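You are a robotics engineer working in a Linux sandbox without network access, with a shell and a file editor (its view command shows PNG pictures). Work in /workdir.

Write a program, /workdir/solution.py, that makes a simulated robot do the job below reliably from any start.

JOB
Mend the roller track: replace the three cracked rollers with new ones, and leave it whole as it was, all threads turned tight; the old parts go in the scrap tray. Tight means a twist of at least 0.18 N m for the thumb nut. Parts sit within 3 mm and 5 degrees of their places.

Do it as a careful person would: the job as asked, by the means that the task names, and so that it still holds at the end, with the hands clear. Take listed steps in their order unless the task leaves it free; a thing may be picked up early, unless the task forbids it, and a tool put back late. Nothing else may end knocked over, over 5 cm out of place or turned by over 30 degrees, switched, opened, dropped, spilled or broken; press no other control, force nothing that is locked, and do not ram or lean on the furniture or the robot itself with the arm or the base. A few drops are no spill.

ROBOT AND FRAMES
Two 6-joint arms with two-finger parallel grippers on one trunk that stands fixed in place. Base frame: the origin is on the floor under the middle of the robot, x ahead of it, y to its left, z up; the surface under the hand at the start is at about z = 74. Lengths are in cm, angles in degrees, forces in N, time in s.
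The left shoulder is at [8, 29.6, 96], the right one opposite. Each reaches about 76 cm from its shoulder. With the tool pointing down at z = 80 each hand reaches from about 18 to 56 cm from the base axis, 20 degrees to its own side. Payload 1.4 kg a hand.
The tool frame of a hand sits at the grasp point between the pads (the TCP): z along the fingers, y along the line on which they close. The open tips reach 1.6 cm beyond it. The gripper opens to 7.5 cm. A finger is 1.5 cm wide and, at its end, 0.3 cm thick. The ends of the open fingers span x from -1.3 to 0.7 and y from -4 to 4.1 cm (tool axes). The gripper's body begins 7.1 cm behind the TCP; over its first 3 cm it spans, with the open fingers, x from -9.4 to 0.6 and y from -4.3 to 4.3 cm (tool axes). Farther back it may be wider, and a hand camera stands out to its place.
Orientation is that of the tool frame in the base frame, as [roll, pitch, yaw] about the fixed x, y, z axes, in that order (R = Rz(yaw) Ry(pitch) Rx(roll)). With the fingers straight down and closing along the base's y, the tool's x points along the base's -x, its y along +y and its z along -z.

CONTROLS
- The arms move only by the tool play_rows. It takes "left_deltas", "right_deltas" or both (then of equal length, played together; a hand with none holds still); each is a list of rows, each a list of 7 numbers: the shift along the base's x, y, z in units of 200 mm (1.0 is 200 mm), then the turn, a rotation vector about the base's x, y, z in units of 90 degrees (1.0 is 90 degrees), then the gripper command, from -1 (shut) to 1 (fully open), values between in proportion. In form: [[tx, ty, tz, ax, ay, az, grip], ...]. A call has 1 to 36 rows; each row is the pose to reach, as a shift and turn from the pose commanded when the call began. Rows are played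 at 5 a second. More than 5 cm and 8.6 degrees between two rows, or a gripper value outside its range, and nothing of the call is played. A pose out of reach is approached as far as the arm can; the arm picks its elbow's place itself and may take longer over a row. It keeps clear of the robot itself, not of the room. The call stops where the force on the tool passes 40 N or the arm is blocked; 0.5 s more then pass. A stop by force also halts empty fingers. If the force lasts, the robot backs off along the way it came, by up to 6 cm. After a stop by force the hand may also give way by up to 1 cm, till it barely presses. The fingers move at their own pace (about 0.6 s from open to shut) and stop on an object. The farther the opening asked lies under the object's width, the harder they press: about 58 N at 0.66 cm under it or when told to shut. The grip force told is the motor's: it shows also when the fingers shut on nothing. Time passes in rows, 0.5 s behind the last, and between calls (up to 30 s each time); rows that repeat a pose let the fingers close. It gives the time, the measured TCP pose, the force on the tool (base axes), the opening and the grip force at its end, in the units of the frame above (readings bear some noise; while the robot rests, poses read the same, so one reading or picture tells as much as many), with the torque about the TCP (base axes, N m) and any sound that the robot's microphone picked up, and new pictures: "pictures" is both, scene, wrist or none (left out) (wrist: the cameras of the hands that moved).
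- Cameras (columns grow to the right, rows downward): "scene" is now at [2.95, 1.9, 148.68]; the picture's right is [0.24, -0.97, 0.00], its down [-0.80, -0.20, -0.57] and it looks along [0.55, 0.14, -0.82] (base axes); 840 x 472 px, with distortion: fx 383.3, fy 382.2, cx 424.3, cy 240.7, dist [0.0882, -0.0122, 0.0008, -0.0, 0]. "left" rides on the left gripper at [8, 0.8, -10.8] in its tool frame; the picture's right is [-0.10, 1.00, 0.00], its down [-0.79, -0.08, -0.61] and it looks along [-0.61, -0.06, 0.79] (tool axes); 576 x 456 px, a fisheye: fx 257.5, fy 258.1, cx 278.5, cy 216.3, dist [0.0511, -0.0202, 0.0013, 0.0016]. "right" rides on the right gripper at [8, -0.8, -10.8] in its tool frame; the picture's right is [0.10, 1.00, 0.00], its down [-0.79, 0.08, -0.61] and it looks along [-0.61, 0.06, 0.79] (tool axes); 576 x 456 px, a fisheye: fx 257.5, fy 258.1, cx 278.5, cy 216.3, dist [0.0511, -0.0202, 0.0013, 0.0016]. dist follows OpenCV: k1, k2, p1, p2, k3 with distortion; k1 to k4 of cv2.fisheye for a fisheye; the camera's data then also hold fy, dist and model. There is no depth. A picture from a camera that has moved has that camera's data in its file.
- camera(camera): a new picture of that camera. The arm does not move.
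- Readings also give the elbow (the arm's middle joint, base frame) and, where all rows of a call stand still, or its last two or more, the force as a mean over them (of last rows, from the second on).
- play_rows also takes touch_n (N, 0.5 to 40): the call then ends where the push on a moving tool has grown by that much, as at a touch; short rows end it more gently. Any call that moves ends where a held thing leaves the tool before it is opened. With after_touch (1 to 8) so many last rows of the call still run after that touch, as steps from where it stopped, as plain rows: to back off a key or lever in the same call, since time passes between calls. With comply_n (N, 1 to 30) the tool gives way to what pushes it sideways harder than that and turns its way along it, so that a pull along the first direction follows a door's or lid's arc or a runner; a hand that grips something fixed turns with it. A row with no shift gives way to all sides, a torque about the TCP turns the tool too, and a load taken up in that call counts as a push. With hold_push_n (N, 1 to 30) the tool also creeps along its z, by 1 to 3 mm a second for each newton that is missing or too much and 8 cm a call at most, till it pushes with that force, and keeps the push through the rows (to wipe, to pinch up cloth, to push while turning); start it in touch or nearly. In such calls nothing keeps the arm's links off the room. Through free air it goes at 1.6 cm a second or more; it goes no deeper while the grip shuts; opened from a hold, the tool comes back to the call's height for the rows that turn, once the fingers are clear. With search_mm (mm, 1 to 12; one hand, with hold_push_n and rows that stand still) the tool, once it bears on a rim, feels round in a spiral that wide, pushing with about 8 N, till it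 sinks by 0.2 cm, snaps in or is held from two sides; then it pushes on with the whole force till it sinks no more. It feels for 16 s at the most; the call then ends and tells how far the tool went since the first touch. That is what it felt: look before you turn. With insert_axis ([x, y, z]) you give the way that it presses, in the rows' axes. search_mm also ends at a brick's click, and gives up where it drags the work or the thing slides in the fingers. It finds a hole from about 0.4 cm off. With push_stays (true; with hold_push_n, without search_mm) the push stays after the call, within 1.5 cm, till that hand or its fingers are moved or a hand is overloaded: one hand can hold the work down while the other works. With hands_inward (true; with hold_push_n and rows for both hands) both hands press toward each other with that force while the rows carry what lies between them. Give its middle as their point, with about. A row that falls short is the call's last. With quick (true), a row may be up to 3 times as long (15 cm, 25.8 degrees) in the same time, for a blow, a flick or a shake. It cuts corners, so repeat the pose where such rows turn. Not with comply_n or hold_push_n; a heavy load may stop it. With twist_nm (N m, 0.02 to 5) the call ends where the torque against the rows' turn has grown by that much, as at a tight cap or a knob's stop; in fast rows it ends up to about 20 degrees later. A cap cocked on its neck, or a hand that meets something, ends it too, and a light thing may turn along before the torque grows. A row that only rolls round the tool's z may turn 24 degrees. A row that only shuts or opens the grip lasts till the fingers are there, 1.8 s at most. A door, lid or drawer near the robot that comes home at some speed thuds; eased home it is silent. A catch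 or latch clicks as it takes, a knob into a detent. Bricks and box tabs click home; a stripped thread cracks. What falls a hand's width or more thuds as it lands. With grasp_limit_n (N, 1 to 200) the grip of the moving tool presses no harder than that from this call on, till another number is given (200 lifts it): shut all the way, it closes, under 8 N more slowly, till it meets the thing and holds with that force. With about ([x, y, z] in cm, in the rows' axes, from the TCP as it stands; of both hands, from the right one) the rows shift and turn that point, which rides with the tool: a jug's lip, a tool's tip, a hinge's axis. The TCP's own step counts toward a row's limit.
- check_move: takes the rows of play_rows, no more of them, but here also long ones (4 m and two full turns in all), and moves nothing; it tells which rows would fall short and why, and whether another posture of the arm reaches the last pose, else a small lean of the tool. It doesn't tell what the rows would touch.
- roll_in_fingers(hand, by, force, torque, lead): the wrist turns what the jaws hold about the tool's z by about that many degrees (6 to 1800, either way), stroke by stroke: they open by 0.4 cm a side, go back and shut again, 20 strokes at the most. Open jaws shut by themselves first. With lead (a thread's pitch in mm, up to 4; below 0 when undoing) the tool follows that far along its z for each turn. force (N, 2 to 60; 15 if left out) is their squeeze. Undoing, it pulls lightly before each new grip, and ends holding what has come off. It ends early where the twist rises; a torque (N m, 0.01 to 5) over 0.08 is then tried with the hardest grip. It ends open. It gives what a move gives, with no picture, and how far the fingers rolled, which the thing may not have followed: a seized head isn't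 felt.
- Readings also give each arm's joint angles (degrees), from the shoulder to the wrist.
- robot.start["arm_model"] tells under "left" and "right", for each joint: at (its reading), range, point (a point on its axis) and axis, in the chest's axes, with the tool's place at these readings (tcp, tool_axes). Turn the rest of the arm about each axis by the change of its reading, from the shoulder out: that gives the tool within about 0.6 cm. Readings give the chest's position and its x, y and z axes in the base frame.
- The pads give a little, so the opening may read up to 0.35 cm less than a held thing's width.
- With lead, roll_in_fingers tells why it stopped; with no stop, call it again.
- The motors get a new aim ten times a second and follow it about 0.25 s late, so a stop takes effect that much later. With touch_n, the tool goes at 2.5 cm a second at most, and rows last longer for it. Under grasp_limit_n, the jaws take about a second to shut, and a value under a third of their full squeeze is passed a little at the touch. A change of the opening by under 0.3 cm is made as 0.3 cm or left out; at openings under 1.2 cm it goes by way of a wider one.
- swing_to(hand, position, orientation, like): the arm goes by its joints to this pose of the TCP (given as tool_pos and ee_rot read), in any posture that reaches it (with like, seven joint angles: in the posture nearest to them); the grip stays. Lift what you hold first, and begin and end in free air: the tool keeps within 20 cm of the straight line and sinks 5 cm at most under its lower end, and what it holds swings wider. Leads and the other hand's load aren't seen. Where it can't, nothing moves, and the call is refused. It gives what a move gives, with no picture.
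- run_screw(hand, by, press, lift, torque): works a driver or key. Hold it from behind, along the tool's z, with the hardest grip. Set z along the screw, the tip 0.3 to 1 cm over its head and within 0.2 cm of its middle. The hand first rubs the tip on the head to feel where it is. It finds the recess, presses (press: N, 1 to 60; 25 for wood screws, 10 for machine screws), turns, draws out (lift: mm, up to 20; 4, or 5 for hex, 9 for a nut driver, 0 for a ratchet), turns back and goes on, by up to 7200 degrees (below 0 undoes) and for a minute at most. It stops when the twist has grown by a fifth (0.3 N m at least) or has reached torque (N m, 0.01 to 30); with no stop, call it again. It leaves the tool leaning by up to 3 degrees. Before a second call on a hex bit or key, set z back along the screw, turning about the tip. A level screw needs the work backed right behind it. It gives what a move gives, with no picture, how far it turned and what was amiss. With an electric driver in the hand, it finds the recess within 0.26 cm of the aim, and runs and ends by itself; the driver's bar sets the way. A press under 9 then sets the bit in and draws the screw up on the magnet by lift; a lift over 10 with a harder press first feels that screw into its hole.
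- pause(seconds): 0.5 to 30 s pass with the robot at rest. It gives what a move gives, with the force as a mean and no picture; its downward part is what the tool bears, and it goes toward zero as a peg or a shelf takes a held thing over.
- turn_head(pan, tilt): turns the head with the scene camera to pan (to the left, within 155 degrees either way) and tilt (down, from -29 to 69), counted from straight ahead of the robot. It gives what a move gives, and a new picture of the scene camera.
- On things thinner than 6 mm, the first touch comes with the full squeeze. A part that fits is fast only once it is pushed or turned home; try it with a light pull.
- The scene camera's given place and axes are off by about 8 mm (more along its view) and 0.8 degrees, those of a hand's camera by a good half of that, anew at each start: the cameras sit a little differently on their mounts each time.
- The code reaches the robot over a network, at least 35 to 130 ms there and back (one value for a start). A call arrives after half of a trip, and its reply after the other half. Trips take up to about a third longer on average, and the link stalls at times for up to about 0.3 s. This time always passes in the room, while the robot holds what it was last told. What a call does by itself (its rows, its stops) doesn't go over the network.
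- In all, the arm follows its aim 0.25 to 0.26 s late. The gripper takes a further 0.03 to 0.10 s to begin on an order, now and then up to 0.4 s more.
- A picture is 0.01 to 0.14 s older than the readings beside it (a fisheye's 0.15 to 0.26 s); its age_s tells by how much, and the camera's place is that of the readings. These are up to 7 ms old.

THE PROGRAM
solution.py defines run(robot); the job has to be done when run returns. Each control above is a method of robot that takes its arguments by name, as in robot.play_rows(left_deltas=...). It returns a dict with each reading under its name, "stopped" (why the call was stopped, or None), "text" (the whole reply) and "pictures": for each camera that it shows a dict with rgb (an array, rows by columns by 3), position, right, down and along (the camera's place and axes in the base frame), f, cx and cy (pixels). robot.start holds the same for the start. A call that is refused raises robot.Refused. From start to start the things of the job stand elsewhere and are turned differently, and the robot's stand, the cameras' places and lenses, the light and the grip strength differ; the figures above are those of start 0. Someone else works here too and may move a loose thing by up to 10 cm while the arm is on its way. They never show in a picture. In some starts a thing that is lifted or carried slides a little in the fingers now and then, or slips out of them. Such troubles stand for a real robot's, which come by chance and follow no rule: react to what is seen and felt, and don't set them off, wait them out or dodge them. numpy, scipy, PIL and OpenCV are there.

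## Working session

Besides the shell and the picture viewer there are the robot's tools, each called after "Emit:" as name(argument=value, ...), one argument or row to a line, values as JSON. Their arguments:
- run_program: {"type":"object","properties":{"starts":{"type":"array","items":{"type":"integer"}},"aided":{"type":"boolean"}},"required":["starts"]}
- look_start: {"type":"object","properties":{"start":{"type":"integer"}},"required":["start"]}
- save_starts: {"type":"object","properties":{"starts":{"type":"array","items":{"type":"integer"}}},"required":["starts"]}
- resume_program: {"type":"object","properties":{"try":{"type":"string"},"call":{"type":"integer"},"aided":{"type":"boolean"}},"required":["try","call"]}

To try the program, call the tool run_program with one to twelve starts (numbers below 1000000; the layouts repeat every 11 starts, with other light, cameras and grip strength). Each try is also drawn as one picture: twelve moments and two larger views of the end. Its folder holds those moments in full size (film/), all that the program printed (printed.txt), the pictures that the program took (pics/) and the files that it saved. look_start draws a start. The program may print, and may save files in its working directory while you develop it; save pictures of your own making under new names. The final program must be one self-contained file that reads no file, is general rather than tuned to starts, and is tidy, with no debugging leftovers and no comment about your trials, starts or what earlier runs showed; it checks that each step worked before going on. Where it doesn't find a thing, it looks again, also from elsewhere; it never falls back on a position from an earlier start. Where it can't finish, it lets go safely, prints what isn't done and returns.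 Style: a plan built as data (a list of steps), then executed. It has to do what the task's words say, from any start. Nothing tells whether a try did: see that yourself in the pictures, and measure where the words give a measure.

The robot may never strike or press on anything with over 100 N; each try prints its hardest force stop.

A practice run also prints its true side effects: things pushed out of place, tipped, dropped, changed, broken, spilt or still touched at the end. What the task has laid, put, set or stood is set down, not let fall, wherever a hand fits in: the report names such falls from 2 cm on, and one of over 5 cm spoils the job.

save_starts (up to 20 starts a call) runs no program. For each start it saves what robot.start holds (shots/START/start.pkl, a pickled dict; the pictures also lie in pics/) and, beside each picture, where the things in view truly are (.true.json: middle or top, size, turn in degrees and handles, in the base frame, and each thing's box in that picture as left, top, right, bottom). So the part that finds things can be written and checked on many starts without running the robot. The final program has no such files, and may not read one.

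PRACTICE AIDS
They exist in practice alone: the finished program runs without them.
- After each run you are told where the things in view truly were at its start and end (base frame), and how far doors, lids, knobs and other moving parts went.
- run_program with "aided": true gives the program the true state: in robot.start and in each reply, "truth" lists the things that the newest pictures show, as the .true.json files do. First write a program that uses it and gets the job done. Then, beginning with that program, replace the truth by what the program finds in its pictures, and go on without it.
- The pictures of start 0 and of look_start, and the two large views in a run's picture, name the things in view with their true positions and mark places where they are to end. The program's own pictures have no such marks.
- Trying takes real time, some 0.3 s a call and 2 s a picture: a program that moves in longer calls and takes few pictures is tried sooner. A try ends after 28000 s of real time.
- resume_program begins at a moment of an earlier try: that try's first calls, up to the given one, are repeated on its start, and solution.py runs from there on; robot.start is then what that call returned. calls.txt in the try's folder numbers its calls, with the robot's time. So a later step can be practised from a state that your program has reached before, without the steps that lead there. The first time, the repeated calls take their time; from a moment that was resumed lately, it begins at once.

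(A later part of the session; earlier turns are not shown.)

```bash
cd /workdir; cat src/b_vision.py
```

```text
# ---------------------------------------------------------------- pictures

class View:
    """One picture with its lens, its colour measures and the pixels that may be used."""

    def __init__(self, picture):
        self.lens = picture
        self.place = np.eye(4)
        self.place[:3, :3] = Rotation.from_matrix(
            np.c_[picture["right"], picture["down"], picture["along"]]).as_matrix()
        self.place[:3, 3] = picture["position"]
        self.fisheye = picture.get("model") == "fisheye"
        rgb = picture["rgb"].astype(np.float32)
        lit = cv2.blur(rgb.sum(2), (9, 9)) > 24
        self.rgb = cv2.GaussianBlur(rgb * np.float32(70 / rgb[lit].mean()), (0, 0), 0.7)
        r, g, b = cv2.split(self.rgb)
        self.sharp = {"yellow": (r + g) / 2 - b, "blue": b - (r + g) / 2, "pale": r + b - g,
                      "dark": -(r + g + b) / 3, "black": -18 * (r + g + b + 15) ** 0.4}
        r, g, b = cv2.split(cv2.GaussianBlur(self.rgb, (0, 0), 1.0))
        total = r + g + b + 30
        self.sharp["drab"] = self.sharp["black"] + 150 * (r + b - 2 * g) / total
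        self.tint = {"yellow": np.clip(((np.minimum(r, 1.1 * g) - b) / total - 0.08) / 0.12, 0, 1),
                     "blue": np.clip(((b - np.maximum(r, 0.9 * g)) / total - 0.07) / 0.1, 0, 1),
                     "red": np.clip(((r - np.maximum(1.5 * g, b)) / total - 0.02) / 0.1, 0, 1)}
        # The tray counts as one red shape, with its label and what lies in it.
        self.sharp["tray"] = 40 * cv2.morphologyEx(self.tint["red"], cv2.MORPH_CLOSE, np.ones((41, 41), np.uint8))
        self.free = np.ones(rgb.shape[:2], np.uint8)
        if self.fisheye:
            v, u = np.indices(self.free.shape)
            self.free[np.hypot(u - picture["cx"], v - picture["cy"]) > 1.08 * picture["f"]] = 0

    def project(self, points):
        X, k = apply(inv(self.place), points), self.lens["dist"]
        x, y, z = X[..., 0], X[..., 1], X[..., 2]
        if self.fisheye:
            r = np.hypot(x, y) + 1e-9
            t = np.arctan2(r, z)
            t2 = t * t
            s = t * (1 + t2 * (k[0] + t2 * (k[1] + t2 * (k[2] + t2 * k[3])))) / r
            x, y = s * x, s * y
        else:
            x, y = x / np.maximum(z, 1e-3), y / np.maximum(z, 1e-3)
            r2 = np.minimum(x * x + y * y, 3.5)
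            s = 1 + r2 * (k[0] + r2 * (k[1] + r2 * k[4]))
            x, y = (s * x + 2 * k[2] * x * y + k[3] * (r2 + 2 * x * x),
                    s * y + 2 * k[3] * x * y + k[2] * (r2 + 2 * y * y))
        return np.stack([self.lens["f"] * x + self.lens["cx"],
                         self.lens.get("fy", self.lens["f"]) * y + self.lens["cy"]], -1)

    @staticmethod
    def sample(image, uv, mode=cv2.INTER_LINEAR):
        uv = np.asarray(uv, np.float32)
        if uv.size == 0:
            return np.zeros(uv.shape[:-1] + image.shape[2:], image.dtype)
        out = cv2.remap(image, uv.reshape(len(uv), -1, 2), None, mode)
        return out.reshape(uv.shape[:-1] + image.shape[2:])

    def usable(self, uv):
        return self.sample(self.free, uv, cv2.INTER_NEAREST) > 0

    def cover(self, pixels):
        """Rules out a polygon of the picture, with a small margin."""
        polygon = [np.round(pixels).astype(np.int32)]
        cv2.fillPoly(self.free, polygon, 0)
        cv2.polylines(self.free, polygon, True, 0, 4)

    def find_edges(self, uv, normal, colours, reach):
        """Distance along each outward normal to where that colour ends, and how clear it is."""
        steps = np.arange(-reach - 1.5, reach + 1.6, 0.5)
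        tangent = normal[:, ::-1] * [1, -1]
        grid = (uv[:, None, None] + steps[None, :, None, None] * normal[:, None, None]
                + np.array([-1.5, 0, 1.5])[None, None, :, None] * tangent[:, None, None])
        level = np.zeros(grid.shape[:2])
        for colour in set(colours):
            pick = colours == colour
            by_tint = reach > 3 and colour in self.tint
            image = 40 * self.tint[colour] if by_tint else self.sharp[colour]
            level[pick] = self.sample(image, grid[pick]).mean(2)
        free = self.usable(grid[:, :, 1])
        fall = np.where(free[:, :-4] & free[:, 4:], level[:, :-4] - level[:, 4:], 0)
        at = steps[2:-2]
        k = np.argmax(fall[:, 1:-1] * np.exp(-0.35 * (at[1:-1] / reach) ** 2), 1) + 1
        rows = np.arange(len(k))
        a, b, c = fall[rows, k - 1], fall[rows, k], fall[rows, k + 1]
        peak = (b >= 0.97 * np.maximum(a, c)) & (np.minimum(a, c) > 0)
        shift = np.clip(0.5 * (a - c) / np.minimum(a - 2 * b + c, -1e-6), -1, 1)
        return at[k] + 0.5 * shift, np.clip((b - 3) / 10, 0, 1) * peak


# ---------------------------------------------------------------- shapes

class Box:
    solid = True

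    def __init__(self, centre, size, colour=None, weight=1.0):
        self.centre, self.half = np.array(centre, float), np.array(size, float) / 2
        self.colour, self.weight = colour, weight

    def outline(self, eye, gap):
        """Points on the outline seen from eye, the outline's direction and the way inward."""
        eye, out = eye - self.centre, []
        for a, b, c in ((0, 1, 2), (1, 2, 0), (2, 0, 1)):
            for sb, sc in ((1, 1), (1, -1), (-1, 1), (-1, -1)):
                if (sb * eye[b] > self.half[b]) == (sc * eye[c] > self.half[c]):
                    continue
                n = max(2, int(2 * self.half[a] / (gap if self.half[a] > 2 else gap / 2)))
                row = np.zeros((n, 3, 3))
                row[:, 0, a] = np.linspace(-1, 1, n + 2)[1:-1] * self.half[a]
                row[:, 0, b], row[:, 0, c] = sb * self.half[b], sc * self.half[c]
                row[:, 0] += self.centre
                row[:, 1, a] = 1
                row[:, 2, b], row[:, 2, c] = -sb, -sc
                out.append(row)
        return np.concatenate(out) if out else np.zeros((0, 3, 3))

    def hides(self, eye, points):
        d = points - eye
        d = np.where(np.abs(d) < 1e-9, 1e-9, d)
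        a, b = (self.centre - self.half - eye) / d, (self.centre + self.half - eye) / d
        enter, leave = np.minimum(a, b).max(1), np.maximum(a, b).min(1)
        return (enter < leave) & (enter < 0.995) & (leave > 0)


class Cylinder:
    """It may end in caps of another colour. One that faces a way (1, -1) is a mark on another shape."""

    def __init__(self, centre, axis, radius, length, colour=None, weight=1.0, caps=0.0, faces=0):
        self.centre, self.radius, self.half = np.array(centre, float), radius, length / 2
        self.axes = np.roll(np.eye(3), -axis, 0)
        self.colour, self.weight, self.caps, self.faces, self.solid = colour, weight, caps, faces, not faces

    def outline(self, eye, gap):
        e = self.axes @ (eye - self.centre)
        if self.faces and self.faces * unit(e)[0] < 0.2:
            return np.zeros((0, 3, 3))
        away, facing, out = np.hypot(e[1], e[2]), np.arctan2(e[2], e[1]), []
        spread = np.arccos(min(1.0, self.radius / away)) if self.half > 0 else 0.0

        def add(along, angle, straight):
            along, angle = np.broadcast_arrays(along, angle)
            c, s, zero = np.cos(angle), np.sin(angle), np.zeros(len(angle))
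            point = np.c_[along, self.radius * c, self.radius * s]
            way = np.c_[zero + 1, zero, zero] if straight else np.c_[zero, -s, c]
            inward = np.c_[zero, -c, -s]
            if not straight and self.half > 0:
                inward = np.c_[-np.sign(along), zero, zero]
            out.append(np.stack([point, way, inward], 1))

        if spread > 0:
            n = max(2, int(2 * self.half / gap))
            for side in (-1, 1):
                add(np.linspace(-1, 1, n + 2)[1:-1] * self.half, facing + side * spread, True)
        n = max(12, int(4 * np.pi * self.radius / gap))
        angle = (np.arange(n) + 0.5) / n * 2 * np.pi - np.pi
        for end in ((-1, 1) if self.half > 0 else (np.sign(e[0]),)):
            beyond = end * e[0] > self.half and not self.caps
            keep = np.abs(angle) > spread if beyond else np.abs(angle) < spread
            add(end * self.half, facing + angle[keep], False)
        rows = np.concatenate(out) @ self.axes
        rows[:, 0] += self.centre
        return rows

    def hides(self, eye, points):
        e, d = self.axes @ (eye - self.centre), (points - eye) @ self.axes.T
        a = d[:, 1] ** 2 + d[:, 2] ** 2 + 1e-12
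        b = d[:, 1] * e[1] + d[:, 2] * e[2]
        root = b * b - a * (e[1] ** 2 + e[2] ** 2 - self.radius ** 2)
        s = np.sqrt(np.maximum(root, 0))
        along = np.where(np.abs(d[:, 0]) < 1e-9, 1e-9, d[:, 0])
        u, v = (-self.half - self.caps - e[0]) / along, (self.half + self.caps - e[0]) / along
        enter = np.maximum((-b - s) / a, np.minimum(u, v))
        leave = np.minimum((-b + s) / a, np.maximum(u, v))
        return (root > 0) & (enter < leave) & (enter < 0.995) & (leave > 0)


class Line:
    """A fixed edge from a to b, with its colour on the side that inward points to."""

    solid = False

    def __init__(self, a, b, inward, colour, weight=1.0):
        self.a, self.b, self.inward = np.array(a, float), np.array(b, float), np.array(inward, float)
        self.colour, self.weight = colour, weight

    def outline(self, eye, gap):
        n = max(2, int(np.linalg.norm(self.b - self.a) / gap))
        points = self.a + ((np.arange(n) + 0.5) / n)[:, None] * (self.b - self.a)
        return np.stack(np.broadcast_arrays(points, unit(self.b - self.a), self.inward), 1)


# ---------------------------------------------------------------- fitting shapes to a picture

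NEAR, WIDE = (12, 8, 5, 3, 2.5, 2), (25, 20, 15, 10, 6, 4, 3, 2.5, 2)  # pixels within which edges are sought


class Fit:
    """Pose of a set of shapes, found from their edges in one picture.

    guess and spread (cm and degrees along the shapes' axes) say what is known beforehand;
    others are (shapes, pose) pairs that may stand in front. share tells how much of the outline
    was met, firm the same for those edges that fix the worse known of its x and y.
    """

    def __init__(self, view, shapes, guess, spread, others=(), reaches=NEAR, gap=0.5, begin=None):
        self.view, self.shapes, self.others, self.gap = view, shapes, others, gap
        self.T = guess if begin is None else begin
        known = np.diag(np.asarray(spread, float) ** -2)
        self.share, self.firm, self.count = 0.0, 0.0, 0
        for reach in reaches:
            points, uv, normal, colours, weight = self.edges()
            if len(points) < 6:
                break
            offset, clear = view.find_edges(uv, normal, colours, reach)
            target = uv + offset[:, None] * normal
            for scale in (0.6, 0.35, 0.25):
                miss, slope = self.misses(points, normal, target)
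                w = weight * clear / (1 + (miss / max(scale * reach, 0.6)) ** 2) ** 2
                info = slope.T @ (slope * w[:, None]) / (1.0 + reach / 4) ** 2
                pull = slope.T @ (w * miss) / (1.0 + reach / 4) ** 2
                step = np.linalg.solve(info + known, pull - known @ twist_of(inv(guess) @ self.T))
                self.T = self.T @ pose(step[:3], step[3:])
            good = (np.abs(miss) < 0.6 * reach) & (clear > 0.15)
            self.count, self.share = int(good.sum()), float(weight @ good / weight.sum())
            telling = weight[:, None] * slope[:, :2] ** 2
            self.firm = float((good @ telling / (telling.sum(0) + 1e-9)).min())
            self.last = uv, normal, miss, clear, colours, points

    def edges(self):
        eye = (inv(self.T) @ self.view.place)[:3, 3]
        drawn = [(s, s.outline(eye, self.gap)) for s in self.shapes if s.colour]
        rows = np.concatenate([r for _, r in drawn])
        owner = np.concatenate([np.full(len(r), k) for k, (_, r) in enumerate(drawn)])
        points, way, inward = rows[:, 0], rows[:, 1], rows[:, 2]
        across = unit(np.cross(way, points - eye))
        across *= -np.sign(np.sum(across * inward, 1))[:, None]
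        uv = self.view.project(apply(self.T, points))
        keep = self.view.usable(uv)
        margin = across * np.linalg.norm(points - eye, axis=1)[:, None] * 0.008
        for shapes, T in ((self.shapes, self.T), *self.others):
            to = inv(T) @ self.T
            probes = apply(to, np.vstack([points + margin, points - margin]))
            for shape in (s for s in shapes if s.solid):
                own = np.array([shapes is self.shapes and (s is shape or not s.solid) for s, _ in drawn])[owner]
                keep &= own | ~shape.hides(apply(to, eye), probes).reshape(2, -1).any(0)
        points, uv, way, across, owner = (a[keep] for a in (points, uv, way, across, owner))
        tangent = self.view.project(apply(self.T, points + 0.05 * way)) - uv
        normal = unit(tangent)[:, ::-1] * [1, -1]
        crowded = np.clip(np.linalg.norm(tangent, axis=1) * self.gap / 0.05 / 4, 0.1, 1.5)
        outward = self.view.project(apply(self.T, points + 0.05 * across)) - uv
        normal *= np.sign(np.sum(normal * outward, 1))[:, None]
        return (points, uv, normal, np.array([s.colour for s, _ in drawn])[owner],
                np.array([s.weight for s, _ in drawn])[owner] * crowded)

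    def misses(self, points, normal, target):
        uv = self.view.project(apply(self.T, points))
        moved = [self.view.project(apply(self.T @ pose(d[:3], d[3:]), points)) for d in 1e-3 * np.eye(6)]
        return (np.sum((target - uv) * normal, 1),
                np.stack([np.sum((m - uv) * normal, 1) for m in moved], 1) / 1e-3)



# ---------------------------------------------------------------- searching the whole table

class TopView:
    """The colours of a picture, laid out on a level plane over the table."""

    CELL, CORNER, SIZE = 0.3, np.array([20.0, -34.0]), (200, 350)

    def __init__(self, view, height):
        self.height = height
        grid = np.moveaxis(np.indices(self.SIZE), 0, -1) * self.CELL + self.CORNER
        self.points = np.dstack([grid, np.full(self.SIZE, height)])
        uv = view.project(self.points)
        ahead = unit(apply(inv(view.place), self.points))[..., 2] > 0.45
        self.seen = view.usable(uv) & ahead
        self.maps = {name: view.sample(tint, uv) for name, tint in view.tint.items()}
        r, g, b = cv2.split(view.sample(cv2.GaussianBlur(view.rgb, (0, 0), 1.0), uv))
        light, green = r + g + b + 1, (2 * g - r - b) / (r + g + b + 30)
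        plain = 1 - np.clip(sum(self.maps.values()), 0, 1)
        sure = self.seen & (plain > 0.9)
        sure &= green >= np.percentile(green[sure], 60) if sure.any() else False
        table_green, table_light = (np.median(a[sure]) if sure.any() else 1 for a in (green, light))
        table = np.clip(3 * green / table_green - 1.2, 0, 1) * plain
        self.maps["drab"] = np.clip(5 - 4 * light / table_light, 0, 1) * plain * (1 - table)
        self.maps["pale"] = np.clip(4 * light / table_light - 3, 0, 1) * plain * (1 - table)
        cool = (b - r) / (light + 30)
        self.maps["table"] = table * np.clip(2.5 + 30 * (cool - (np.median(cool[sure]) if sure.any() else 0)), 0, 1)
        self.maps = {name: (m * self.seen).astype(np.float32) for name, m in self.maps.items()}

    def score(self, pattern, yaw):
        """How well the patches (colour, x, y, length, width, weight) match, at each cell."""
        half = int(max(np.hypot(abs(p[1]) + p[3] / 2, abs(p[2]) + p[4] / 2) for p in pattern) / self.CELL)
        offsets = (np.moveaxis(np.indices((2 * half + 1,) * 2), 0, -1) - half) * self.CELL
        local = offsets @ flat(0, 0, 0, yaw)[:2, :2]
        kernels = {}
        for colour, x, y, length, width, weight in pattern:
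            inside = (np.abs(local - (x, y)) <= (length / 2, width / 2)).all(2)
            kernels[colour] = kernels.get(colour, 0) + inside * weight / inside.sum()
        return sum(cv2.filter2D(self.maps[colour], -1, kernel, borderType=cv2.BORDER_CONSTANT)
                   for colour, kernel in kernels.items())

    def search(self, pattern, yaws, least=0.45, most=10):
        """Level poses at which the pattern scores at least that much, the best first."""
        scores = np.array([self.score(pattern, yaw) for yaw in yaws])
        best, found = scores.max(0), []
        while best.max() > least and len(found) < most:
            i, j = np.unravel_index(best.argmax(), best.shape)
            x, y = self.CORNER + self.CELL * np.array([i, j])
            found.append(flat(x, y, self.height, yaws[scores[:, i, j].argmax()]))
            best[(np.abs(apply(inv(found[-1]), self.points)[..., :2]) < pattern[0][3:5]).all(2)] = 0
        return found
```

```bash
cd /workdir; cat src/c_arm.py; cat src/d_parts.py
```

```text
# ---------------------------------------------------------------- the arm

class Trouble(Exception):
    """A step did not turn out as it should."""


class Arm:
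    """A soft arm with its hand camera. Poses are those of the true fingers, not the read ones."""

    JOINTS = [0, 1, 3, 4, 5, 6]
    # A finger's outline (y from its pad): the outer edge, the tip, then the back edge.
    FINGER = np.array([(0.8, 2.6, -6.1), (0.72, 2.0, -4.16), (0.73, 1.56, -3.13), (0.71, 0.756, -1.17),
                       (0.7, 0.339, 1.2), (0.69, 0.26, 1.565), (0.68, 0.027, 1.57), (-0.36, 0.013, 1.61),
                       (-1.69, 0.014, 0.17), (-4.05, 0.17, -2.49), (-7.2, 0.3, -6.1)])
    # A shiver that dies away lets the joints come to rest in the middle of their friction.
    SHIVER = (2, -1.8, 1.5, -1.2, 0.9, -0.6, 0.3, 0, 0)
    SHIVER_JOINTS = np.array([0.2, 0.5, -0.45, 0.25, -0.22, 0.24])
    STIFFNESS = np.array([108, 108, 68, 13.5, 13.5, 13.5])  # N m per radian
    # Corners of the gripper's body and of the camera's case.
    BULK = np.array([(x, y, z) for x, z in ((0.6, -7.1), (-4.5, -7.1), (-9.4, -7.1), (4, -10), (6, -8.6), (10.3, -11))
                     for y in (-4.3, 0, 4.3)])

    def __init__(self, robot, side):
        self.robot, self.side, self.reply = robot, side, robot.start
        self.skew = np.eye(4)
        self.aim = self.tool
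        self.opening, self.view = 7.5, None
        self.mount = inv(self.tool) @ View(robot.start["pictures"][side]).place
        model, chest = robot.start["arm_model"][side], np.array(robot.start["chest position"])
        self.zero, self.limits, self.pivots, self.axes = (
            np.array(model[key])[self.JOINTS] for key in ("at", "range", "point", "axis"))
        self.pivots, self.axes = self.pivots + chest, unit(self.axes)
        self.home = pose(model["tcp"] + chest,
                         Rotation.from_matrix(np.transpose(model["tool_axes"])).as_rotvec(degrees=True))

    def reading(self, name):
        return np.array(self.reply[f"{self.side}_{name}"])

    @property
    def tool(self):
        turn = Rotation.from_euler("xyz", self.reading("ee_rot"), degrees=True).as_rotvec(degrees=True)
        return pose(self.reading("tool_pos"), turn) @ self.skew

    @property
    def width(self):
        return float(self.reading("gripper_width"))

    def chain(self, angles):
        """The tool's pose at these joint angles, and its step for a degree of each joint."""
        T, pivots, axes = np.eye(4), [], []
        for pivot, axis, angle in zip(self.pivots, self.axes, angles - self.zero):
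            pivots.append(apply(T, pivot))
            axes.append(T[:3, :3] @ axis)
            T = T @ pose(pivot) @ pose(turn=axis * angle) @ pose(-pivot)
        T = T @ self.home @ self.skew
        return T, np.hstack([np.radians(np.cross(axes, T[:3, 3] - pivots)), axes]).T

    def reaches(self, goal, bend=25):
        """Whether the pose is reached with the elbow bent so far and no joint at its end."""
        angles, weight = np.array([0, 45, 70, 50, 90, 0.0]), np.array([1, 1, 1, 0.35, 0.35, 0.35])
        for _ in range(50):
            T, slope = self.chain(angles)
            miss, slope = weight * step_between(T, goal), weight[:, None] * slope
            if np.linalg.norm(miss) < 0.02:
                return angles[2] > bend
            change = np.linalg.solve(slope.T @ slope + 2e-4 * np.eye(6), slope.T @ miss)
            angles = np.clip(angles + change / max(1, np.abs(change).max() / 15),
                             self.limits[:, 0] + 4, self.limits[:, 1] - 4)
        return False

    def play(self, path, openings=None, may_stop=False, **options):
        """Plays one row for each pose of the path; tells whether it got to the end."""
        openings = [self.opening] * len(path) if openings is None else openings
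        while path:
            begin = self.aim @ inv(self.skew)
            rows = [[*map(float, step_between(begin, T @ inv(self.skew)) / np.repeat([20, 90], 3)),
                     float(np.clip(opening / 3.75 - 1, -1, 1))] for T, opening in zip(path[:36], openings)]
            self.reply = self.robot.play_rows(**{f"{self.side}_deltas": rows}, **options)
            short = re.search(r"out of reach.*?row (\d+)", self.reply["text"])  # such a row ends the call
            done = int(np.clip(int(short[1]), 1, len(rows))) if short else len(rows)
            self.aim, self.opening, self.view = path[done - 1], openings[done - 1], None
            failed = self.reply["stopped"] or short and np.linalg.norm((self.aim - self.tool)[:3, 3]) > 2.5
            if failed or short:
                self.aim = self.tool
            if failed and may_stop:
                return False
            if failed:
                raise Trouble((self.reply["stopped"] or "the place is out of reach").split(";")[0])
            path, openings = path[done:], openings[done:]
        return True

    def line(self, *goals, pace=1.0):
        """Rows from the present aim through the goals; each leg starts and ends gently."""
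        path = [self.aim]
        for goal in goals:
            begin, step = path[-1], step_between(path[-1], goal)
            count = int(max(np.linalg.norm(step[:3]) / 2.4, np.linalg.norm(step[3:]) / 5.5) / pace) + 1
            for t in np.arange(1, count + 1) / count:
                path.append(stepped(begin, step * (t + t * t * (3 - 2 * t)) / 2))
        return path[1:]

    def slope(self):
        return self.chain(self.reading("joint angles")[self.JOINTS])[1]

    def shiver(self, about):
        step = self.slope() @ self.SHIVER_JOINTS
        return [stepped(about, a * step) for a in self.SHIVER]

    def bearing_down(self, T, force):
        """The aim at which the tool, held up at T, bears straight down with that force."""
        slope = self.slope()
        torques = -force * np.degrees(slope[2]) / 100
        return stepped(T, slope @ np.degrees(torques / self.STIFFNESS))

    def move(self, *goals, pace=1.0):
        self.play(self.line(*goals, pace=pace))

    def press(self, *goals, pace=0.3):
        """Aims beyond what is touched; the joints' softness makes a light, steady force of it."""
        self.play(self.line(*goals, pace=pace) + self.shiver(goals[-1]))

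    def rub(self, T):
        """Bears lightly on what holds the tool up at T and feels round for a hole."""
        aim, turns = self.bearing_down(T, 1.8), np.arange(1, 26) / 7
        spiral = np.minimum(0.2 + 0.12 * turns, 0.6) * np.exp(2j * np.pi * turns)
        self.play(self.line(aim, pace=0.2) + [pose((d.real, d.imag, 0)) @ aim for d in spiral]
                  + self.shiver(aim)[2:])

    def settle(self, *goals, pace=1.0):
        """Comes to rest in free air, and learns how far the tool hangs from its aim."""
        self.press(*goals, pace=pace)
        lag = step_between(self.aim, self.tool)
        if np.linalg.norm(lag[:3]) > 1.0 and np.linalg.norm(self.reading("force")) > 5:
            raise Trouble("the hand meets something")
        self.aim = stepped(self.aim, lag * (1.0 if np.linalg.norm(lag[:3]) > 0.3 else 0.6))

    def set_jaws(self, opening):
        self.play([self.aim] * 2, [opening] * 2)

    def finger_outlines(self, width):
        return [(self.FINGER + (0, width / 2, 0)) * (1, sign, 1) for sign in (-1, 1)]

    def look(self):
        """The picture of the hand's camera since the last move, with the hand itself ruled out."""
        if self.view is None:
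            self.view = view = View(self.robot.camera(camera=self.side)["pictures"][self.side])
            view.place = self.tool @ self.mount
            fingers = [view.project(apply(self.tool, outline)) for outline in self.finger_outlines(self.width)]
            for finger in fingers:
                view.cover(finger)
            (u0, v0), (u1, v1) = fingers[0][0], fingers[1][0]
            view.cover([(u0, v0 - 3), (u1, v1 - 3), (u1 + 70, 460), (u0 - 70, 460)])
        return self.view

    def find_mount(self):
        """Finds where the camera truly sits from the dark fingers in its picture."""
        view = View(self.robot.camera(camera=self.side)["pictures"][self.side])
        view.place = self.mount
        edges = [Line(p[k], p[k + 1], (0, -sign, 0) if k < 5 else (0, 0, -1) if k == 5 else (0, sign, 0), "dark")
                 for p, sign in zip(self.finger_outlines(self.width), (-1, 1)) for k in range(1, 9)]
        rows = np.concatenate([edge.outline(None, 0.25) for edge in edges])
        shifts = np.stack(np.meshgrid(*[np.arange(-1.5, 1.51, 0.1)] * 3), -1).reshape(-1, 1, 3)
        inner, outer = (view.sample(view.sharp["dark"], view.project(rows[:, 0] + shifts + side * rows[:, 2]))
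                        for side in (0.12, -0.12))
        begin = pose(shifts[np.clip(inner - outer, -10, 12).mean(1).argmax(), 0])
        fit = Fit(view, edges, np.eye(4), (1, 1, 1, 0.3, 0.3, 0.3), reaches=(4, 3, 2, 2), gap=0.25, begin=begin)
        if fit.share > 0.7:
            self.mount = inv(fit.T) @ self.mount
        return fit.share > 0.7

    def find_skew(self, sightings):
        """Learns how the fingers lie against their readings from (tool, seen) poses of one level thing."""
        sightings = [(tool @ inv(self.skew), inv(seen) @ tool, seen) for tool, seen in sightings]
        first = levelled(sightings[0][2])

        def misses(p):
            skew, thing = pose(p[:3], p[3:6]), first @ pose(p[6:9], p[9:])
            return np.concatenate([p[:6] / np.repeat([0.3, 4], 3), p[9:11] / 0.3] + [
                step_between(read @ skew, thing @ tool) / np.repeat([0.12, 0.3], 3) for read, tool, _ in sightings])

        p = least_squares(misses, np.zeros(12), loss="soft_l1").x
        skew = pose(p[:3], p[3:6])
        self.aim, self.skew = self.aim @ inv(self.skew) @ skew, skew
        return first @ pose(p[6:9], p[9:])


# ---------------------------------------------------------------- the things of the job
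# The track's frame: origin on the table under its middle, x along the rollers, away from the robot.

TABLE = 74.0
SLOTS = (13.0, 7.8, 2.6, -2.6, -7.8, -13.0)
RAIL, RAIL_TOP, RAIL_LENGTH = 8.7, 4.6, 32.4
AXLE_HEIGHT, AXLE_REACH = 4.0, 8.9
STUD_TOP, PITCH, THREAD_LENGTH = 7.35, 0.125, 0.78
BAR_SEAT = pose((-RAIL, 0, 5.4))
TRACK_PATTERN = [("blue", 0, 0, 13, 29, 0.8), ("yellow", RAIL, 0, 2.4, RAIL_LENGTH, 0.7),
                 ("yellow", RAIL, 0, 5, RAIL_LENGTH + 6, -0.3)]


def in_slot(slot, tip_x=AXLE_REACH, tip_z=AXLE_HEIGHT, tilt=0.0):
    """A roller's pose in the track, by the tip of its far axle and how far its near end is lifted."""
    return pose((tip_x, slot, tip_z), (0, tilt, 0)) @ pose((-AXLE_REACH, 0, 0))


def on_stud(rise, yaw):
    """The near nut's pose, that far above its seat, for a hand at that yaw."""
    return flat(-RAIL, 0, 6.95 + rise, yaw + 90)


def roller_shapes(colour, at=(0, 0, 0), weight=1.0):
    return [Cylinder(at, 0, 1.6, 14.4, colour, weight, caps=0.3)]


def bar_shapes(x=0.0, z=0.0):
    holes = [Cylinder((x, y, z + 0.8), 2, 0.36, 0, "dark", 0.7, faces=1) for y in (-10.4, 10.4)]
    return [Box((x, 0, z), (2, RAIL_LENGTH, 1.6), "yellow")] + holes


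def nut_shapes(x=0.0, z=0.0, colour=None):
    return [Cylinder((x, 0, z + 0.35), 2, 1.4, 0.8, colour), Cylinder((x, 0, z - 0.4), 2, 0.8, 0.7)]


def frame_shapes(slots_show):
    """The rails, the stud, the far bar and its nut; the near rail's notched top shows with its bar off."""
    shapes = [Box((x, 0, RAIL_TOP / 2), (2, RAIL_LENGTH, RAIL_TOP)) for x in (-RAIL, RAIL)]
    shapes += bar_shapes(RAIL, 5.4) + nut_shapes(RAIL, 6.95) + [Cylinder((-RAIL, 0, 6), 2, 0.4, 2.7)]
    ends = [-RAIL_LENGTH / 2] + [y + d for y in sorted(SLOTS) for d in (-0.67, 0.67)] + [RAIL_LENGTH / 2]
    front, back = -RAIL - 1, -RAIL + 1
    for a, b in zip(ends[::2], ends[1::2]) if slots_show else ():
        shapes += [Line((front, a, RAIL_TOP), (front, b, RAIL_TOP), (1, 0, 0), "pale"),
                   Line((front, a, RAIL_TOP), (back, a, RAIL_TOP), (0, 1, 0), "pale", 0.7),
                   Line((front, b, RAIL_TOP), (back, b, RAIL_TOP), (0, -1, 0), "pale", 0.7)]
    return shapes


def strip_pattern(colour, length, width, margin=1.5, against=1.0):
    """A strip of a colour, and a margin in which that colour counts against it."""
    outer = (length + 2 * margin, width + 2 * margin)
    return [(colour, 0, 0, length, width, 1 + against * length * width / np.prod(outer)),
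            (colour, 0, 0, *outer, -against)]


class Part:
    """A loose thing: seat is its pose in the track while it is fitted there, T its last known
    pose in the room, in_hand its pose in the tool while it is held. Each kind also tells:

    size     its length, width and height
    turns    the turns about its z that leave it the same
    coarse   how much less exact than usual its shapes are
    lies     the heights and slopes at which it may come to lie
    spread   how far it may be from where it is expected, lying; slide: the same in the fingers
    grips    poses of the hand on it, the proper one first; width: the opening on it
    leeway   how far it may have slid from the proper grip and still be fitted
    """

    turns, coarse = (0, 180), 1

    def __init__(self, seat=None, T=None):
        self.seat, self.T, self.in_hand, self.aside = seat, T, None, False

    def is_shown(self, fit, least):
        return fit.share > least and fit.firm > 0.3 and fit.count > 15

    def has_fallen_over(self, T):
        return False

    def ways(self, T):
        """The poses that describe the part at T, each with a grip for it; the better ones first."""
        poses = sorted((T @ pose(turn=(0, 0, turn)) for turn in self.turns), key=lambda T: -T[0, 0])
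        return [(T, grip) for grip in self.grips for T in poses]

    def corners(self):
        return (np.indices((2, 2, 2)).reshape(3, -1).T - 0.5) * self.size


class Roller(Part):
    size, width = (2 * AXLE_REACH, 3.2, 3.2), 3.2
    lies = ((2.0, 0), (4.0, 0), (4.0, 17), (5.0, -17), (6.8, 0))
    spread, slide = (1.5, 1.5, 1.0, 0.01, 5, 4), (0.5, 0.1, 0.4, 0.1, 4, 1)
    leeway = (1.2, 1, 0.6, 15, 8, 5)
    near_end = [Cylinder((-8.85, 0, 0), 0, 0.4, 0, "pale", 0.5, faces=-1),
                Cylinder((-7.35, 0, 0), 0, 1.575, 0.3, "dark", faces=-1)]

    def __init__(self, colour, seat=None, T=None):
        super().__init__(seat, T)
        self.colour, self.cracked = colour, colour == "pale"
        self.name = "cracked roller" if self.cracked else "sound roller"
        self.shapes = roller_shapes(colour) + self.near_end
        self.pattern = strip_pattern(colour, 14.4, 3.2, 1.2)
        # Fingertips that reached lower on a new roller would pinch the ridges of its rest.
        depth = 0.7 if self.cracked else 1.05
        self.grips = (hand_pose((-4, 0, depth), 0, 38), hand_pose((0, 0, depth)))

    def fitted_shapes(self):
        return roller_shapes(self.colour, self.seat[:3, 3], 0.3 if self.cracked else 0.6)


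class Bar(Part):
    name, size, width = "guide bar", (2, RAIL_LENGTH, 1.6), 2.0
    lies = ((0.8, 0), (1.0, 90), (5.4, 0), (6.6, 90), (7.0, 0))
    spread, slide = (1.5, 1.5, 0.7, 3, 0.7, 4), (0.05, 0.5, 0.3, 3, 0.5, 1)
    leeway = (1, 2.5, 0.7, 10, 5, 5)
    shapes = bar_shapes() + [Cylinder((0, 0, 0.8), 2, 0.47, 0, "dark", 2.0, faces=1)]
    pattern = strip_pattern("yellow", 2.4, RAIL_LENGTH)
    grips = (hand_pose((0, 0, 1.35), -90),)

    def fitted_shapes(self):
        return bar_shapes(*self.seat[[0, 2], 3])

    def has_fallen_over(self, T):
        return slope_of(T) > 45

    def ways(self, T):
        if not self.has_fallen_over(T):
            return super().ways(T)
        grip = pitched(-90) @ hand_pose((0, 0, 1.7), -90)
        return [(level @ pitched(90), grip) for level, _ in super().ways(levelled(T))]

    def righted(self):
        """Its pose over the table when it is tipped so far that it will fall flat."""
        return [pose((0, 0, 1.25), (0, 40, 0))]


class Nut(Part):
    name, size, width = "thumb nut", (2.9, 2.9, 1.5), 2.85
    turns = (0, 45, 90, 135, -45)
    lies = ((0.75, 0), (5.5, 0), (6.95, 0), (7.8, 0))
    spread, slide = (1.5, 1.5, 0.05, 0.1, 0.1, 0.01), (0.2, 0.3, 0.01, 0.03, 0.03, 0.01)
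    leeway = (0.6, 0.6, 0.6, 5, 5, 5)
    shapes = nut_shapes(colour="drab") + [Cylinder((0, 0, 0.75), 2, 0.37, 0, "black", 3.0, faces=1)]
    pattern = strip_pattern("drab", 2.5, 2.5, 2, 2)
    grips = (hand_pose((0, 0, 1.35), -90),)

    def fitted_shapes(self):
        return nut_shapes(*self.seat[[0, 2], 3])


class Tray(Part):
    name, size, width = "scrap tray", (22.4, 13.9, 4), 3.2
    lies, coarse = ((2.0, 0),), 2.5
    spread = (2.5, 2.5, 1, 1, 1, 5)
    shapes = [Box((0, 0, 0), size, "tray")]
    pattern = strip_pattern("red", 22.5, 14)
    # It is never gripped: above these poses a hand that holds a roller sees it well.
    grips = tuple(pose((-4, 0, 0), (roll, 0, 0)) @ hand_pose((-4, 0, 0.7), 0, 38) for roll in (-20, -32))

    def is_shown(self, fit, least):
        return fit.share > 0.5 and fit.firm > 0.2
```

```bash
cd /workdir; cat src/e_bench.py; cat src/f_hands.py
```

```text
# ---------------------------------------------------------------- where things are

ASIDE = hand_pose((27, 45, 99))
CARRY, CLEAR = TABLE + 11.5, TABLE + 9.0  # least heights of the tool and of its load on their way
NUDGES = [(0, 0, 0), (1, 0, 0), (-1, 0, 0), (0, 1, 0), (0, -1, 0)]


class Bench:
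    """Keeps the places of the track and of the parts up to date from the pictures."""

    def __init__(self, robot):
        self.robot, self.arm = robot, Arm(robot, "left")
        self.track = self.ground = self.held = None
        self.nut, self.bar, self.tray = Nut(on_stud(0, 0)), Bar(BAR_SEAT), Tray()
        self.rollers = [Roller("blue", in_slot(slot)) for slot in SLOTS]
        self.scene_fix = np.eye(4)

    def roller_in(self, slot):
        return next((r for r in self.rollers if r.seat is not None and r.seat[1, 3] == slot), None)

    def place_of(self, part):
        if part is self.held:
            return self.arm.tool @ part.in_hand
        return part.T if part.seat is None else self.track @ part.seat

    def held_in_track(self):
        return inv(self.track) @ self.place_of(self.held)

    def unseat(self, part):
        part.T, part.seat = self.place_of(part), None

    def track_shapes(self, without=None):
        fitted = [p for p in (self.nut, self.bar, *self.rollers) if p.seat is not None and p is not without]
        return sum((part.fitted_shapes() for part in fitted), frame_shapes(self.bar.seat is None))

    def load(self):
        return [(self.held.shapes, self.place_of(self.held))] if self.held else []

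    def is_on_table(self, part):
        return (part.T - self.track)[2, 3] < part.lies[0][0] + 1.0 and not self.in_tray(part.T)

    def in_tray(self, T):
        if self.tray.T is None:
            return False
        return bool((np.abs((inv(self.tray.T) @ T)[:3, 3]) < (6, 6, 3.5)).all())

    # ------------------------------------------------------------ the track

    def scene(self):
        view = View(self.robot.camera(camera="scene")["pictures"]["scene"])
        view.place = self.scene_fix @ view.place
        return view

    def fit_track(self, view):
        return Fit(view, self.track_shapes(), self.track, (1.5, 1.5, 1, 3, 3, 4), self.load())

    def catch_track(self, view, guesses):
        """Like fit_track, for guesses that may be some centimetres off."""
        return max((Fit(view, self.track_shapes(), guess, (3, 3, 1.5, 5, 5, 8), self.load(), WIDE,
                        begin=guess @ pose(1.8 * np.array(nudge)))
                    for guess in (levelled(T, TABLE) for T in guesses) for nudge in NUDGES),
                   key=lambda fit: fit.count)

    def observe(self):
        """Looks at what the hand holds, and at the track."""
        view = self.arm.look()
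        if self.held:
            self.see_held()
        fit = self.fit_track(view)
        if fit.share < 0.6:
            fit = max(fit, self.catch_track(view, [self.track]), key=lambda fit: fit.share)
        if fit.share < 0.45:
            raise Trouble("the track is not where it was")
        self.track = fit.T

    def sits_well(self, part):
        """Whether the last picture shows a fitted part in its seat."""
        seat = self.track @ part.seat
        fit = Fit(self.arm.look(), part.shapes, seat, np.minimum(part.spread, (0.5, 0.5, 0.5, 2, 2, 2)),
                  [(self.track_shapes(part), self.track)], (6, 4, 3, 2, 2))
        off = np.abs(apply(inv(seat) @ fit.T, part.corners()) - part.corners()).max()
        note("sits", part.name, part.seat[1, 3], fit.share, fit.count, off)
        return fit.share > 0.5 and off < 0.55

    # ------------------------------------------------------------ the parts

    def see_held(self):
        """Notes how the held part lies in the fingers; tells whether the picture shows it."""
        part = self.held
        if self.arm.width < part.width - 0.7:
            raise Trouble(f"the {part.name} has slipped out")
        view, expected, others = self.arm.look(), self.place_of(part), [(self.track_shapes(), self.track)]
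        for give, reaches, least in ((1, NEAR, 0.5), (2, WIDE, 0.65)):
            fit = Fit(view, part.shapes, expected, give * np.array(part.slide), others, reaches, 0.3)
            if part.is_shown(fit, least):
                part.in_hand = inv(self.arm.tool) @ fit.T
                return True
        note("held unseen", part.name, fit.share, fit.firm, fit.count)
        return False

    def match(self, part, guess, reaches, nudge=(0, 0, 0)):
        return Fit(self.arm.look(), part.shapes, guess, part.spread,
                   [(self.track_shapes(part), self.track)] + self.load(), part.coarse * np.array(reaches),
                   0.3, pose(nudge) @ guess)

    def see(self, part):
        """Looks at a part that is about where it is expected, and gives its pose."""
        if part.seat is not None:
            self.observe()
            return self.place_of(part)
        fits = [self.match(part, part.T, WIDE[3:])]
        if min(fits[0].share, fits[0].firm) < 0.65:
            fits += [self.match(part, part.T, WIDE[2:], nudge) for nudge in NUDGES]
        fit = max(fits, key=lambda fit: fit.share + fit.firm)
        if not part.is_shown(fit, 0.45):
            note("unseen", part.name, fit.share, fit.firm, fit.count)
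            raise Trouble(f"the {part.name} is not where it was")
        part.T = fit.T
        return part.T

    def is_another(self, part, T, view):
        """Whether what is seen at T is a like thing that is known to be there, or is off the table."""
        if not (22 < T[0, 3] < 64 and -30 < T[1, 3] < 64 and -1.5 < T[2, 3] - TABLE < 10.5):
            return True
        if self.track is None:
            return False
        twins = [self.place_of(r)[:3, 3] for r in self.rollers
                 if r.seat is not None and r is not part and r.name == part.name]
        twins += [apply(self.track, (RAIL, 0, z)) for kind, z in ((self.bar, 5.4), (self.nut, 7.3)) if part is kind]
        eye = view.place[:3, 3]
        in_line = any(np.linalg.norm(np.cross(unit(T[:3, 3] - eye), twin - eye)) < 1.4 for twin in twins)
        return in_line or (part.name == "cracked roller" and self.in_tray(T))

    def search(self, part, view, heights):
        """Level poses at which a picture shows something like the part, those near its last place first."""
        yaws = [0] if part is self.nut else np.arange(-90, 90, 3)
        found = [T for height in heights for T in TopView(view, TABLE + height).search(part.pattern, yaws)
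                 if not self.is_another(part, T, view)]
        last = self.place_of(part)
        return found if last is None else sorted(found, key=lambda T: np.linalg.norm((T - last)[:2, 3]))

    def open_seats(self, part):
        return {self.nut: [on_stud(THREAD_LENGTH, 0)], self.bar: [BAR_SEAT], self.tray: []}.get(
            part, [in_slot(slot) for slot in SLOTS if not self.roller_in(slot)])

    def note_seat(self, part):
        """Notes it if a part that was thought to be loose is in a seat of the track."""
        there = inv(self.track) @ part.T
        for seat in self.open_seats(part):
            square = part is self.nut or abs(there[0, 0]) > np.cos(np.radians(2.5))
            if square and (np.abs((there - seat)[:3, 3]) < (0.6, 0.6, 1.2 if part is self.nut else 0.4)).all():
                part.seat = seat

    def spot(self, part, guess):
        """Makes out a part in the hand's picture, at the guess or anywhere round it."""
        view = self.arm.look()
        fits = [self.match(part, guess, WIDE[3:])]
        if min(fits[0].share, fits[0].firm) < 0.7 or part.has_fallen_over(guess) or self.is_another(part, fits[0].T, view):
            fits += [self.match(part, guess, WIDE[2:], 1.3 * np.array(nudge)) for nudge in NUDGES]
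            for height, slope in part.lies:
                places = [guess] + [self.track @ seat for seat in self.open_seats(part)]
                for T in [levelled(T, TABLE + height) for T in places] + self.search(part, view, [height])[:4]:
                    fits.append(self.match(part, T @ pitched(slope), WIDE[1:]))
        fits = [fit for fit in fits
                if part.is_shown(fit, 0.6) and fit.count > 25 and not self.is_another(part, fit.T, view)]
        fits.sort(key=lambda fit: 0.03 * np.linalg.norm((fit.T - guess)[:2, 3]) + 0.35 * part.has_fallen_over(fit.T)
                  - fit.share - fit.firm)
        note("spot", part.name, [(round(f.share, 2), round(f.firm, 2), f.count, twist_of(f.T), np.linalg.norm((f.T - guess)[:2, 3]).round(1)) for f in fits[:1]], len(fits))
        if fits:
            part.T = fits[0].T
            self.note_seat(part)
        return bool(fits)

    # ------------------------------------------------------------ room

    def crowding(self, part, hand):
        """How many points of the open hand at that pose would be in other things than the part."""
        fingers = self.arm.finger_outlines(part.width + 1.5)
        points = apply(raised(hand, -0.2), np.vstack(fingers + [self.arm.BULK]))
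        things = [(self.track_shapes(part), self.track)] + [
            (p.shapes, p.T) for p in (self.tray, self.nut, self.bar, *self.rollers)
            if p is not part and p is not self.held and p.seat is None and p.T is not None]
        return sum(int(shape.hides(apply(inv(T), hand[:3, 3] + (0, 0, 500)), apply(inv(T), points)).sum())
                   for shapes, T in things for shape in shapes if shape.solid)

    def best_grip(self, part, T):
        """The part's pose, turned to suit, and a grip on it that is within reach and has room."""
        if part is self.nut:
            T = flat(*T[:3, 3], yaw_of(self.track))
        ways = [(T, grip) for T, grip in part.ways(T) if self.arm.reaches(T @ grip)]
        return min(ways, key=lambda way: self.crowding(part, way[0] @ way[1]), default=None)

    def free_lane(self):
        """Where across the scrap tray the held roller finds most room; of equal places, the outermost."""
        view, across, lanes = self.arm.look(), np.arange(-6.4, 6.5, 0.2), np.arange(-3.9, 3.2, 0.2)
        points = apply(self.tray.T, [(x, y, 0) for y in across for x in np.arange(-7, 1)])
        uv, to = view.project(points), inv(self.place_of(self.held))
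        seen = view.usable(uv) & ~self.held.shapes[0].hides(apply(to, view.place[:3, 3]), apply(to, points))
        covered, seen = (a.reshape(len(across), -1).sum(1) for a in (seen * (1 - view.sample(view.tint["red"], uv)), seen))
        taken = np.clip(2 * covered / (seen + 0.01) - 0.7, 0, 1)
        note("tray", "".join(str(min(int(10 * t), 9)) for t in taken))
        return lanes[np.argmin(np.clip(2.6 - np.abs(lanes[:, None] - across), 0, 1) @ taken - 0.05 * np.abs(lanes))]

    def mark_ground(self, part, T, bare):
        ground = self.ground
        under = np.abs(apply(inv(levelled(T)), ground.points)[..., :2]) < np.array(part.size[:2]) / 2 + 1.5
        ground.maps["table"][under.all(2)] = bare

    def free_spot(self, part, attitudes):
        """A place for the held part on the bare table, by choice in front of the track; it is then taken."""
        ground, yaw = self.ground, yaw_of(self.track)
        room = np.array(part.size[:2]) + (4.5 if part is self.nut else 3)
        wish = apply(self.track, {self.nut: (-18.5, 0, 0), self.bar: (-13.8, 0, 0)}.get(part, (-12, 27, 0)))
        cost = (np.linalg.norm(ground.points - wish, axis=2)
                + 300 * np.maximum(0.97 - ground.score([("table", 0, 0, *room, 1.0)], yaw), 0))
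        for cell in np.argsort(cost, axis=None)[:3000:10]:
            for T in (flat(*ground.points.reshape(-1, 3)[cell], yaw) @ attitude for attitude in attitudes):
                hand = T @ inv(part.in_hand)
                if not self.crowding(part, hand) and self.arm.reaches(hand):
                    self.mark_ground(part, T, 0)
                    return T
        raise Trouble(f"there is no room for the {part.name}")


# ---------------------------------------------------------------- finding, taking and setting down

class Handler(Bench):
    """Moves the hand by what the pictures show."""

    def hand_for(self, T):
        return T @ inv(self.held.in_hand)

    def aloft(self, hand):
        """That pose of the hand, lifted till it and its load clear all that stands on the table."""
        lack = CARRY - hand[2, 3]
        if self.held:
            lack = max(lack, CLEAR - apply(hand @ self.held.in_hand, self.held.corners())[:, 2].min())
        return raised(hand, max(lack, 0))

    def travel(self, goal, pace=1.0):
        """Goes straight to a near goal; to a far one up, across and down."""
        start = self.arm.aim
        step = step_between(start, goal)
        far = np.linalg.norm(step[:2]) > 2 or np.linalg.norm(step[3:]) > 15
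        ends = [self.aloft(T) for T in (start, goal) if far and self.aloft(T)[2, 3] > T[2, 3] + 0.05]
        self.arm.settle(*ends, goal, pace=pace)

    def steer(self, locate, within, looks=3):
        """Looks and corrects until the tool is at the pose that locate gives."""
        for _ in range(looks):
            goal = locate()
            miss = step_between(self.arm.tool, goal)
            if np.linalg.norm(miss[:3]) < within and np.linalg.norm(miss[3:]) < 6 * within:
                break
            self.travel(goal, 0.6)

    def bring(self, place, within=0.1):
        """Steers the held part to a place in the track."""
        def locate():
            self.observe()
            if not (self.see_held() and self.held_well(1.2)):
                raise Trouble(f"the {self.held.name} has shifted in the fingers")
            return self.hand_for(self.track @ place)
        self.steer(locate, within)

    def push(self, place):
        """Presses the held part toward a place in the track, and tells where it got to."""
        self.arm.press(self.hand_for(self.track @ place), pace=0.2)
        self.observe()
        return self.held_in_track()

    def lookouts(self):
        """Pictures of the table: from the head with the arm aside, then from the hand above it."""
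        self.travel(ASIDE)
        yield self.scene()
        for x, y in ((42, 12), (42, 38), (40, -8), (50, 25), (34, 25)):
            self.travel(hand_pose((x, y, TABLE + 20), 0, 25))
            yield self.arm.look()

    def guesses(self, part):
        if self.place_of(part) is not None:
            yield self.place_of(part)
        for view in self.lookouts():
            yield from self.search(part, view, sorted({part.lies[0][0], part.lies[-1][0]}))[:3]

    def look_for(self, part):
        """Brings the hand over a part, wherever it now is; tells whether it was found."""
        if part.seat is not None:
            self.travel(self.aloft(self.place_of(part) @ part.grips[0]))
            self.observe()
            if part is self.nut or self.sits_well(part):
                return True
            self.unseat(part)
        for guess in self.guesses(part):
            way = self.best_grip(part, levelled(guess, min(guess[2, 3], TABLE + 7)))
            if way:
                self.travel(self.aloft(way[0] @ way[1]))
                if self.spot(part, guess):
                    return True
        return False

    def find(self, part):
        """Finds a part, and sets it upright if it has fallen over."""
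        for _ in range(5):
            if not self.look_for(part):
                raise Trouble(f"the {part.name} is not to be seen")
            if not part.has_fallen_over(self.place_of(part)):
                return
            self.take(part)
            self.lift()
            self.put_aside()
        raise Trouble(f"the {part.name} does not stay upright")

    def draw_clear(self, part, hand):
        """Draws a part away from what is beside it, with the shut fingertips on its top."""
        arm, across = self.arm, unit(hand[:3, 1] * (1, 1, 0))
        shift = min((3.5 * across, -3.5 * across), key=lambda shift: self.crowding(part, pose(shift) @ hand))
        height = np.ptp(apply(part.T, part.corners())[:, 2])
        tips = pose(turn=np.cross((0, 0, 15), unit(shift))) @ hand_pose((0, 0, 1.6), yaw_of(hand))
        arm.set_jaws(0)
        self.steer(lambda: raised(pose(self.see(part)[:3, 3]) @ tips, height / 2 + 1), 0.2)
        aim = arm.bearing_down(raised(arm.aim, -1), 4)
        arm.press(aim)
        note("on top", arm.tool[:3, 3], arm.reading("force"))
        arm.press(pose(shift) @ aim)
        note("drawn", arm.tool[:3, 3], arm.reading("force"))
        part.T = pose(shift) @ part.T

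    def take(self, part):
        """Grips a part that has been found."""
        arm, grip = self.arm, part.grips[0]
        if part.seat is None:
            way = self.best_grip(part, part.T)
            if way is None:
                raise Trouble(f"the {part.name} is out of reach")
            part.T, grip = way
            note("crowding", self.crowding(part, part.T @ grip))
            if self.crowding(part, part.T @ grip) and self.is_on_table(part):
                self.draw_clear(part, part.T @ grip)
                raise Trouble(f"the {part.name} lay too near something")
        arm.set_jaws(part.width + 1.5)
        self.steer(lambda: raised(self.see(part) @ grip, 3), 0.4)
        self.steer(lambda: self.see(part) @ grip, 0.13, 4)
        note("take", part.name, step_between(arm.tool, self.place_of(part) @ grip))
        arm.set_jaws(0)
        if not -0.6 < arm.width - part.width < 0.25:
            raise Trouble(f"the {part.name} is not between the fingers")
        self.hold(part)

    def hold(self, part):
        part.T = self.see(part)
        part.in_hand = inv(self.arm.tool) @ part.T
        self.held, part.seat, part.aside = part, None, False
        if self.is_on_table(part):
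            self.mark_ground(part, part.T, 1)

    def held_well(self, slack=1.0):
        slid = twist_of(self.held.grips[0] @ self.held.in_hand)
        return bool((np.abs(slid) < slack * np.array(self.held.leeway)).all())

    def lift(self):
        self.arm.move(raised(self.arm.aim, 2.5), pace=0.4)
        self.see_held()

    def lift_to_fit(self):
        """Lifts the part just taken; if that shifts it in the fingers, it goes back for a new grip."""
        hand, proper = self.arm.aim, self.held_well()
        self.lift()
        name = self.held.name
        note("slid", name, twist_of(self.held.grips[0] @ self.held.in_hand))
        if not self.held_well():
            if proper:
                self.arm.press(hand)
                self.see_held()
                self.let_go()
            raise Trouble(f"the {name} has to be gripped anew")

    def let_go(self, seat=None):
        """Opens the fingers and draws them up, in the plane of their pads."""
        arm, part, across = self.arm, self.held, self.arm.aim[:3, 1]
        part.T, part.seat, self.held = self.place_of(part), seat, None
        arm.set_jaws(arm.width + 1.3)
        arm.move(pose(4.5 * unit((0, 0, 1) - across[2] * across)) @ arm.aim, pace=0.6)

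    def lower(self, T):
        """Lowers the held part toward T till it rests; tells how far above T that is."""
        self.travel(raised(self.hand_for(T), 4))
        self.see_held()
        self.arm.press(raised(self.hand_for(T), 1.2), pace=0.5)
        if (self.place_of(self.held) - T)[2, 3] < 2.0:
            self.arm.press(self.arm.bearing_down(self.hand_for(T), 2))
        note("lowered", self.held.name, step_between(T, self.place_of(self.held)), self.arm.reading("force"))
        return (self.place_of(self.held) - T)[2, 3]

    def put_aside(self):
        part = self.held
        fallen = part.has_fallen_over(part.T)
        if self.lower(self.free_spot(part, part.righted() if fallen else [pose((0, 0, part.size[2] / 2))])) > 0.9:
            self.lift()
            raise Trouble(f"something lies where the {part.name} was to go")
        self.let_go()
        if fallen:
            part.T = levelled(part.T, part.T[2, 3] - 0.4)
        else:
            self.see(part)
        part.aside = True
```

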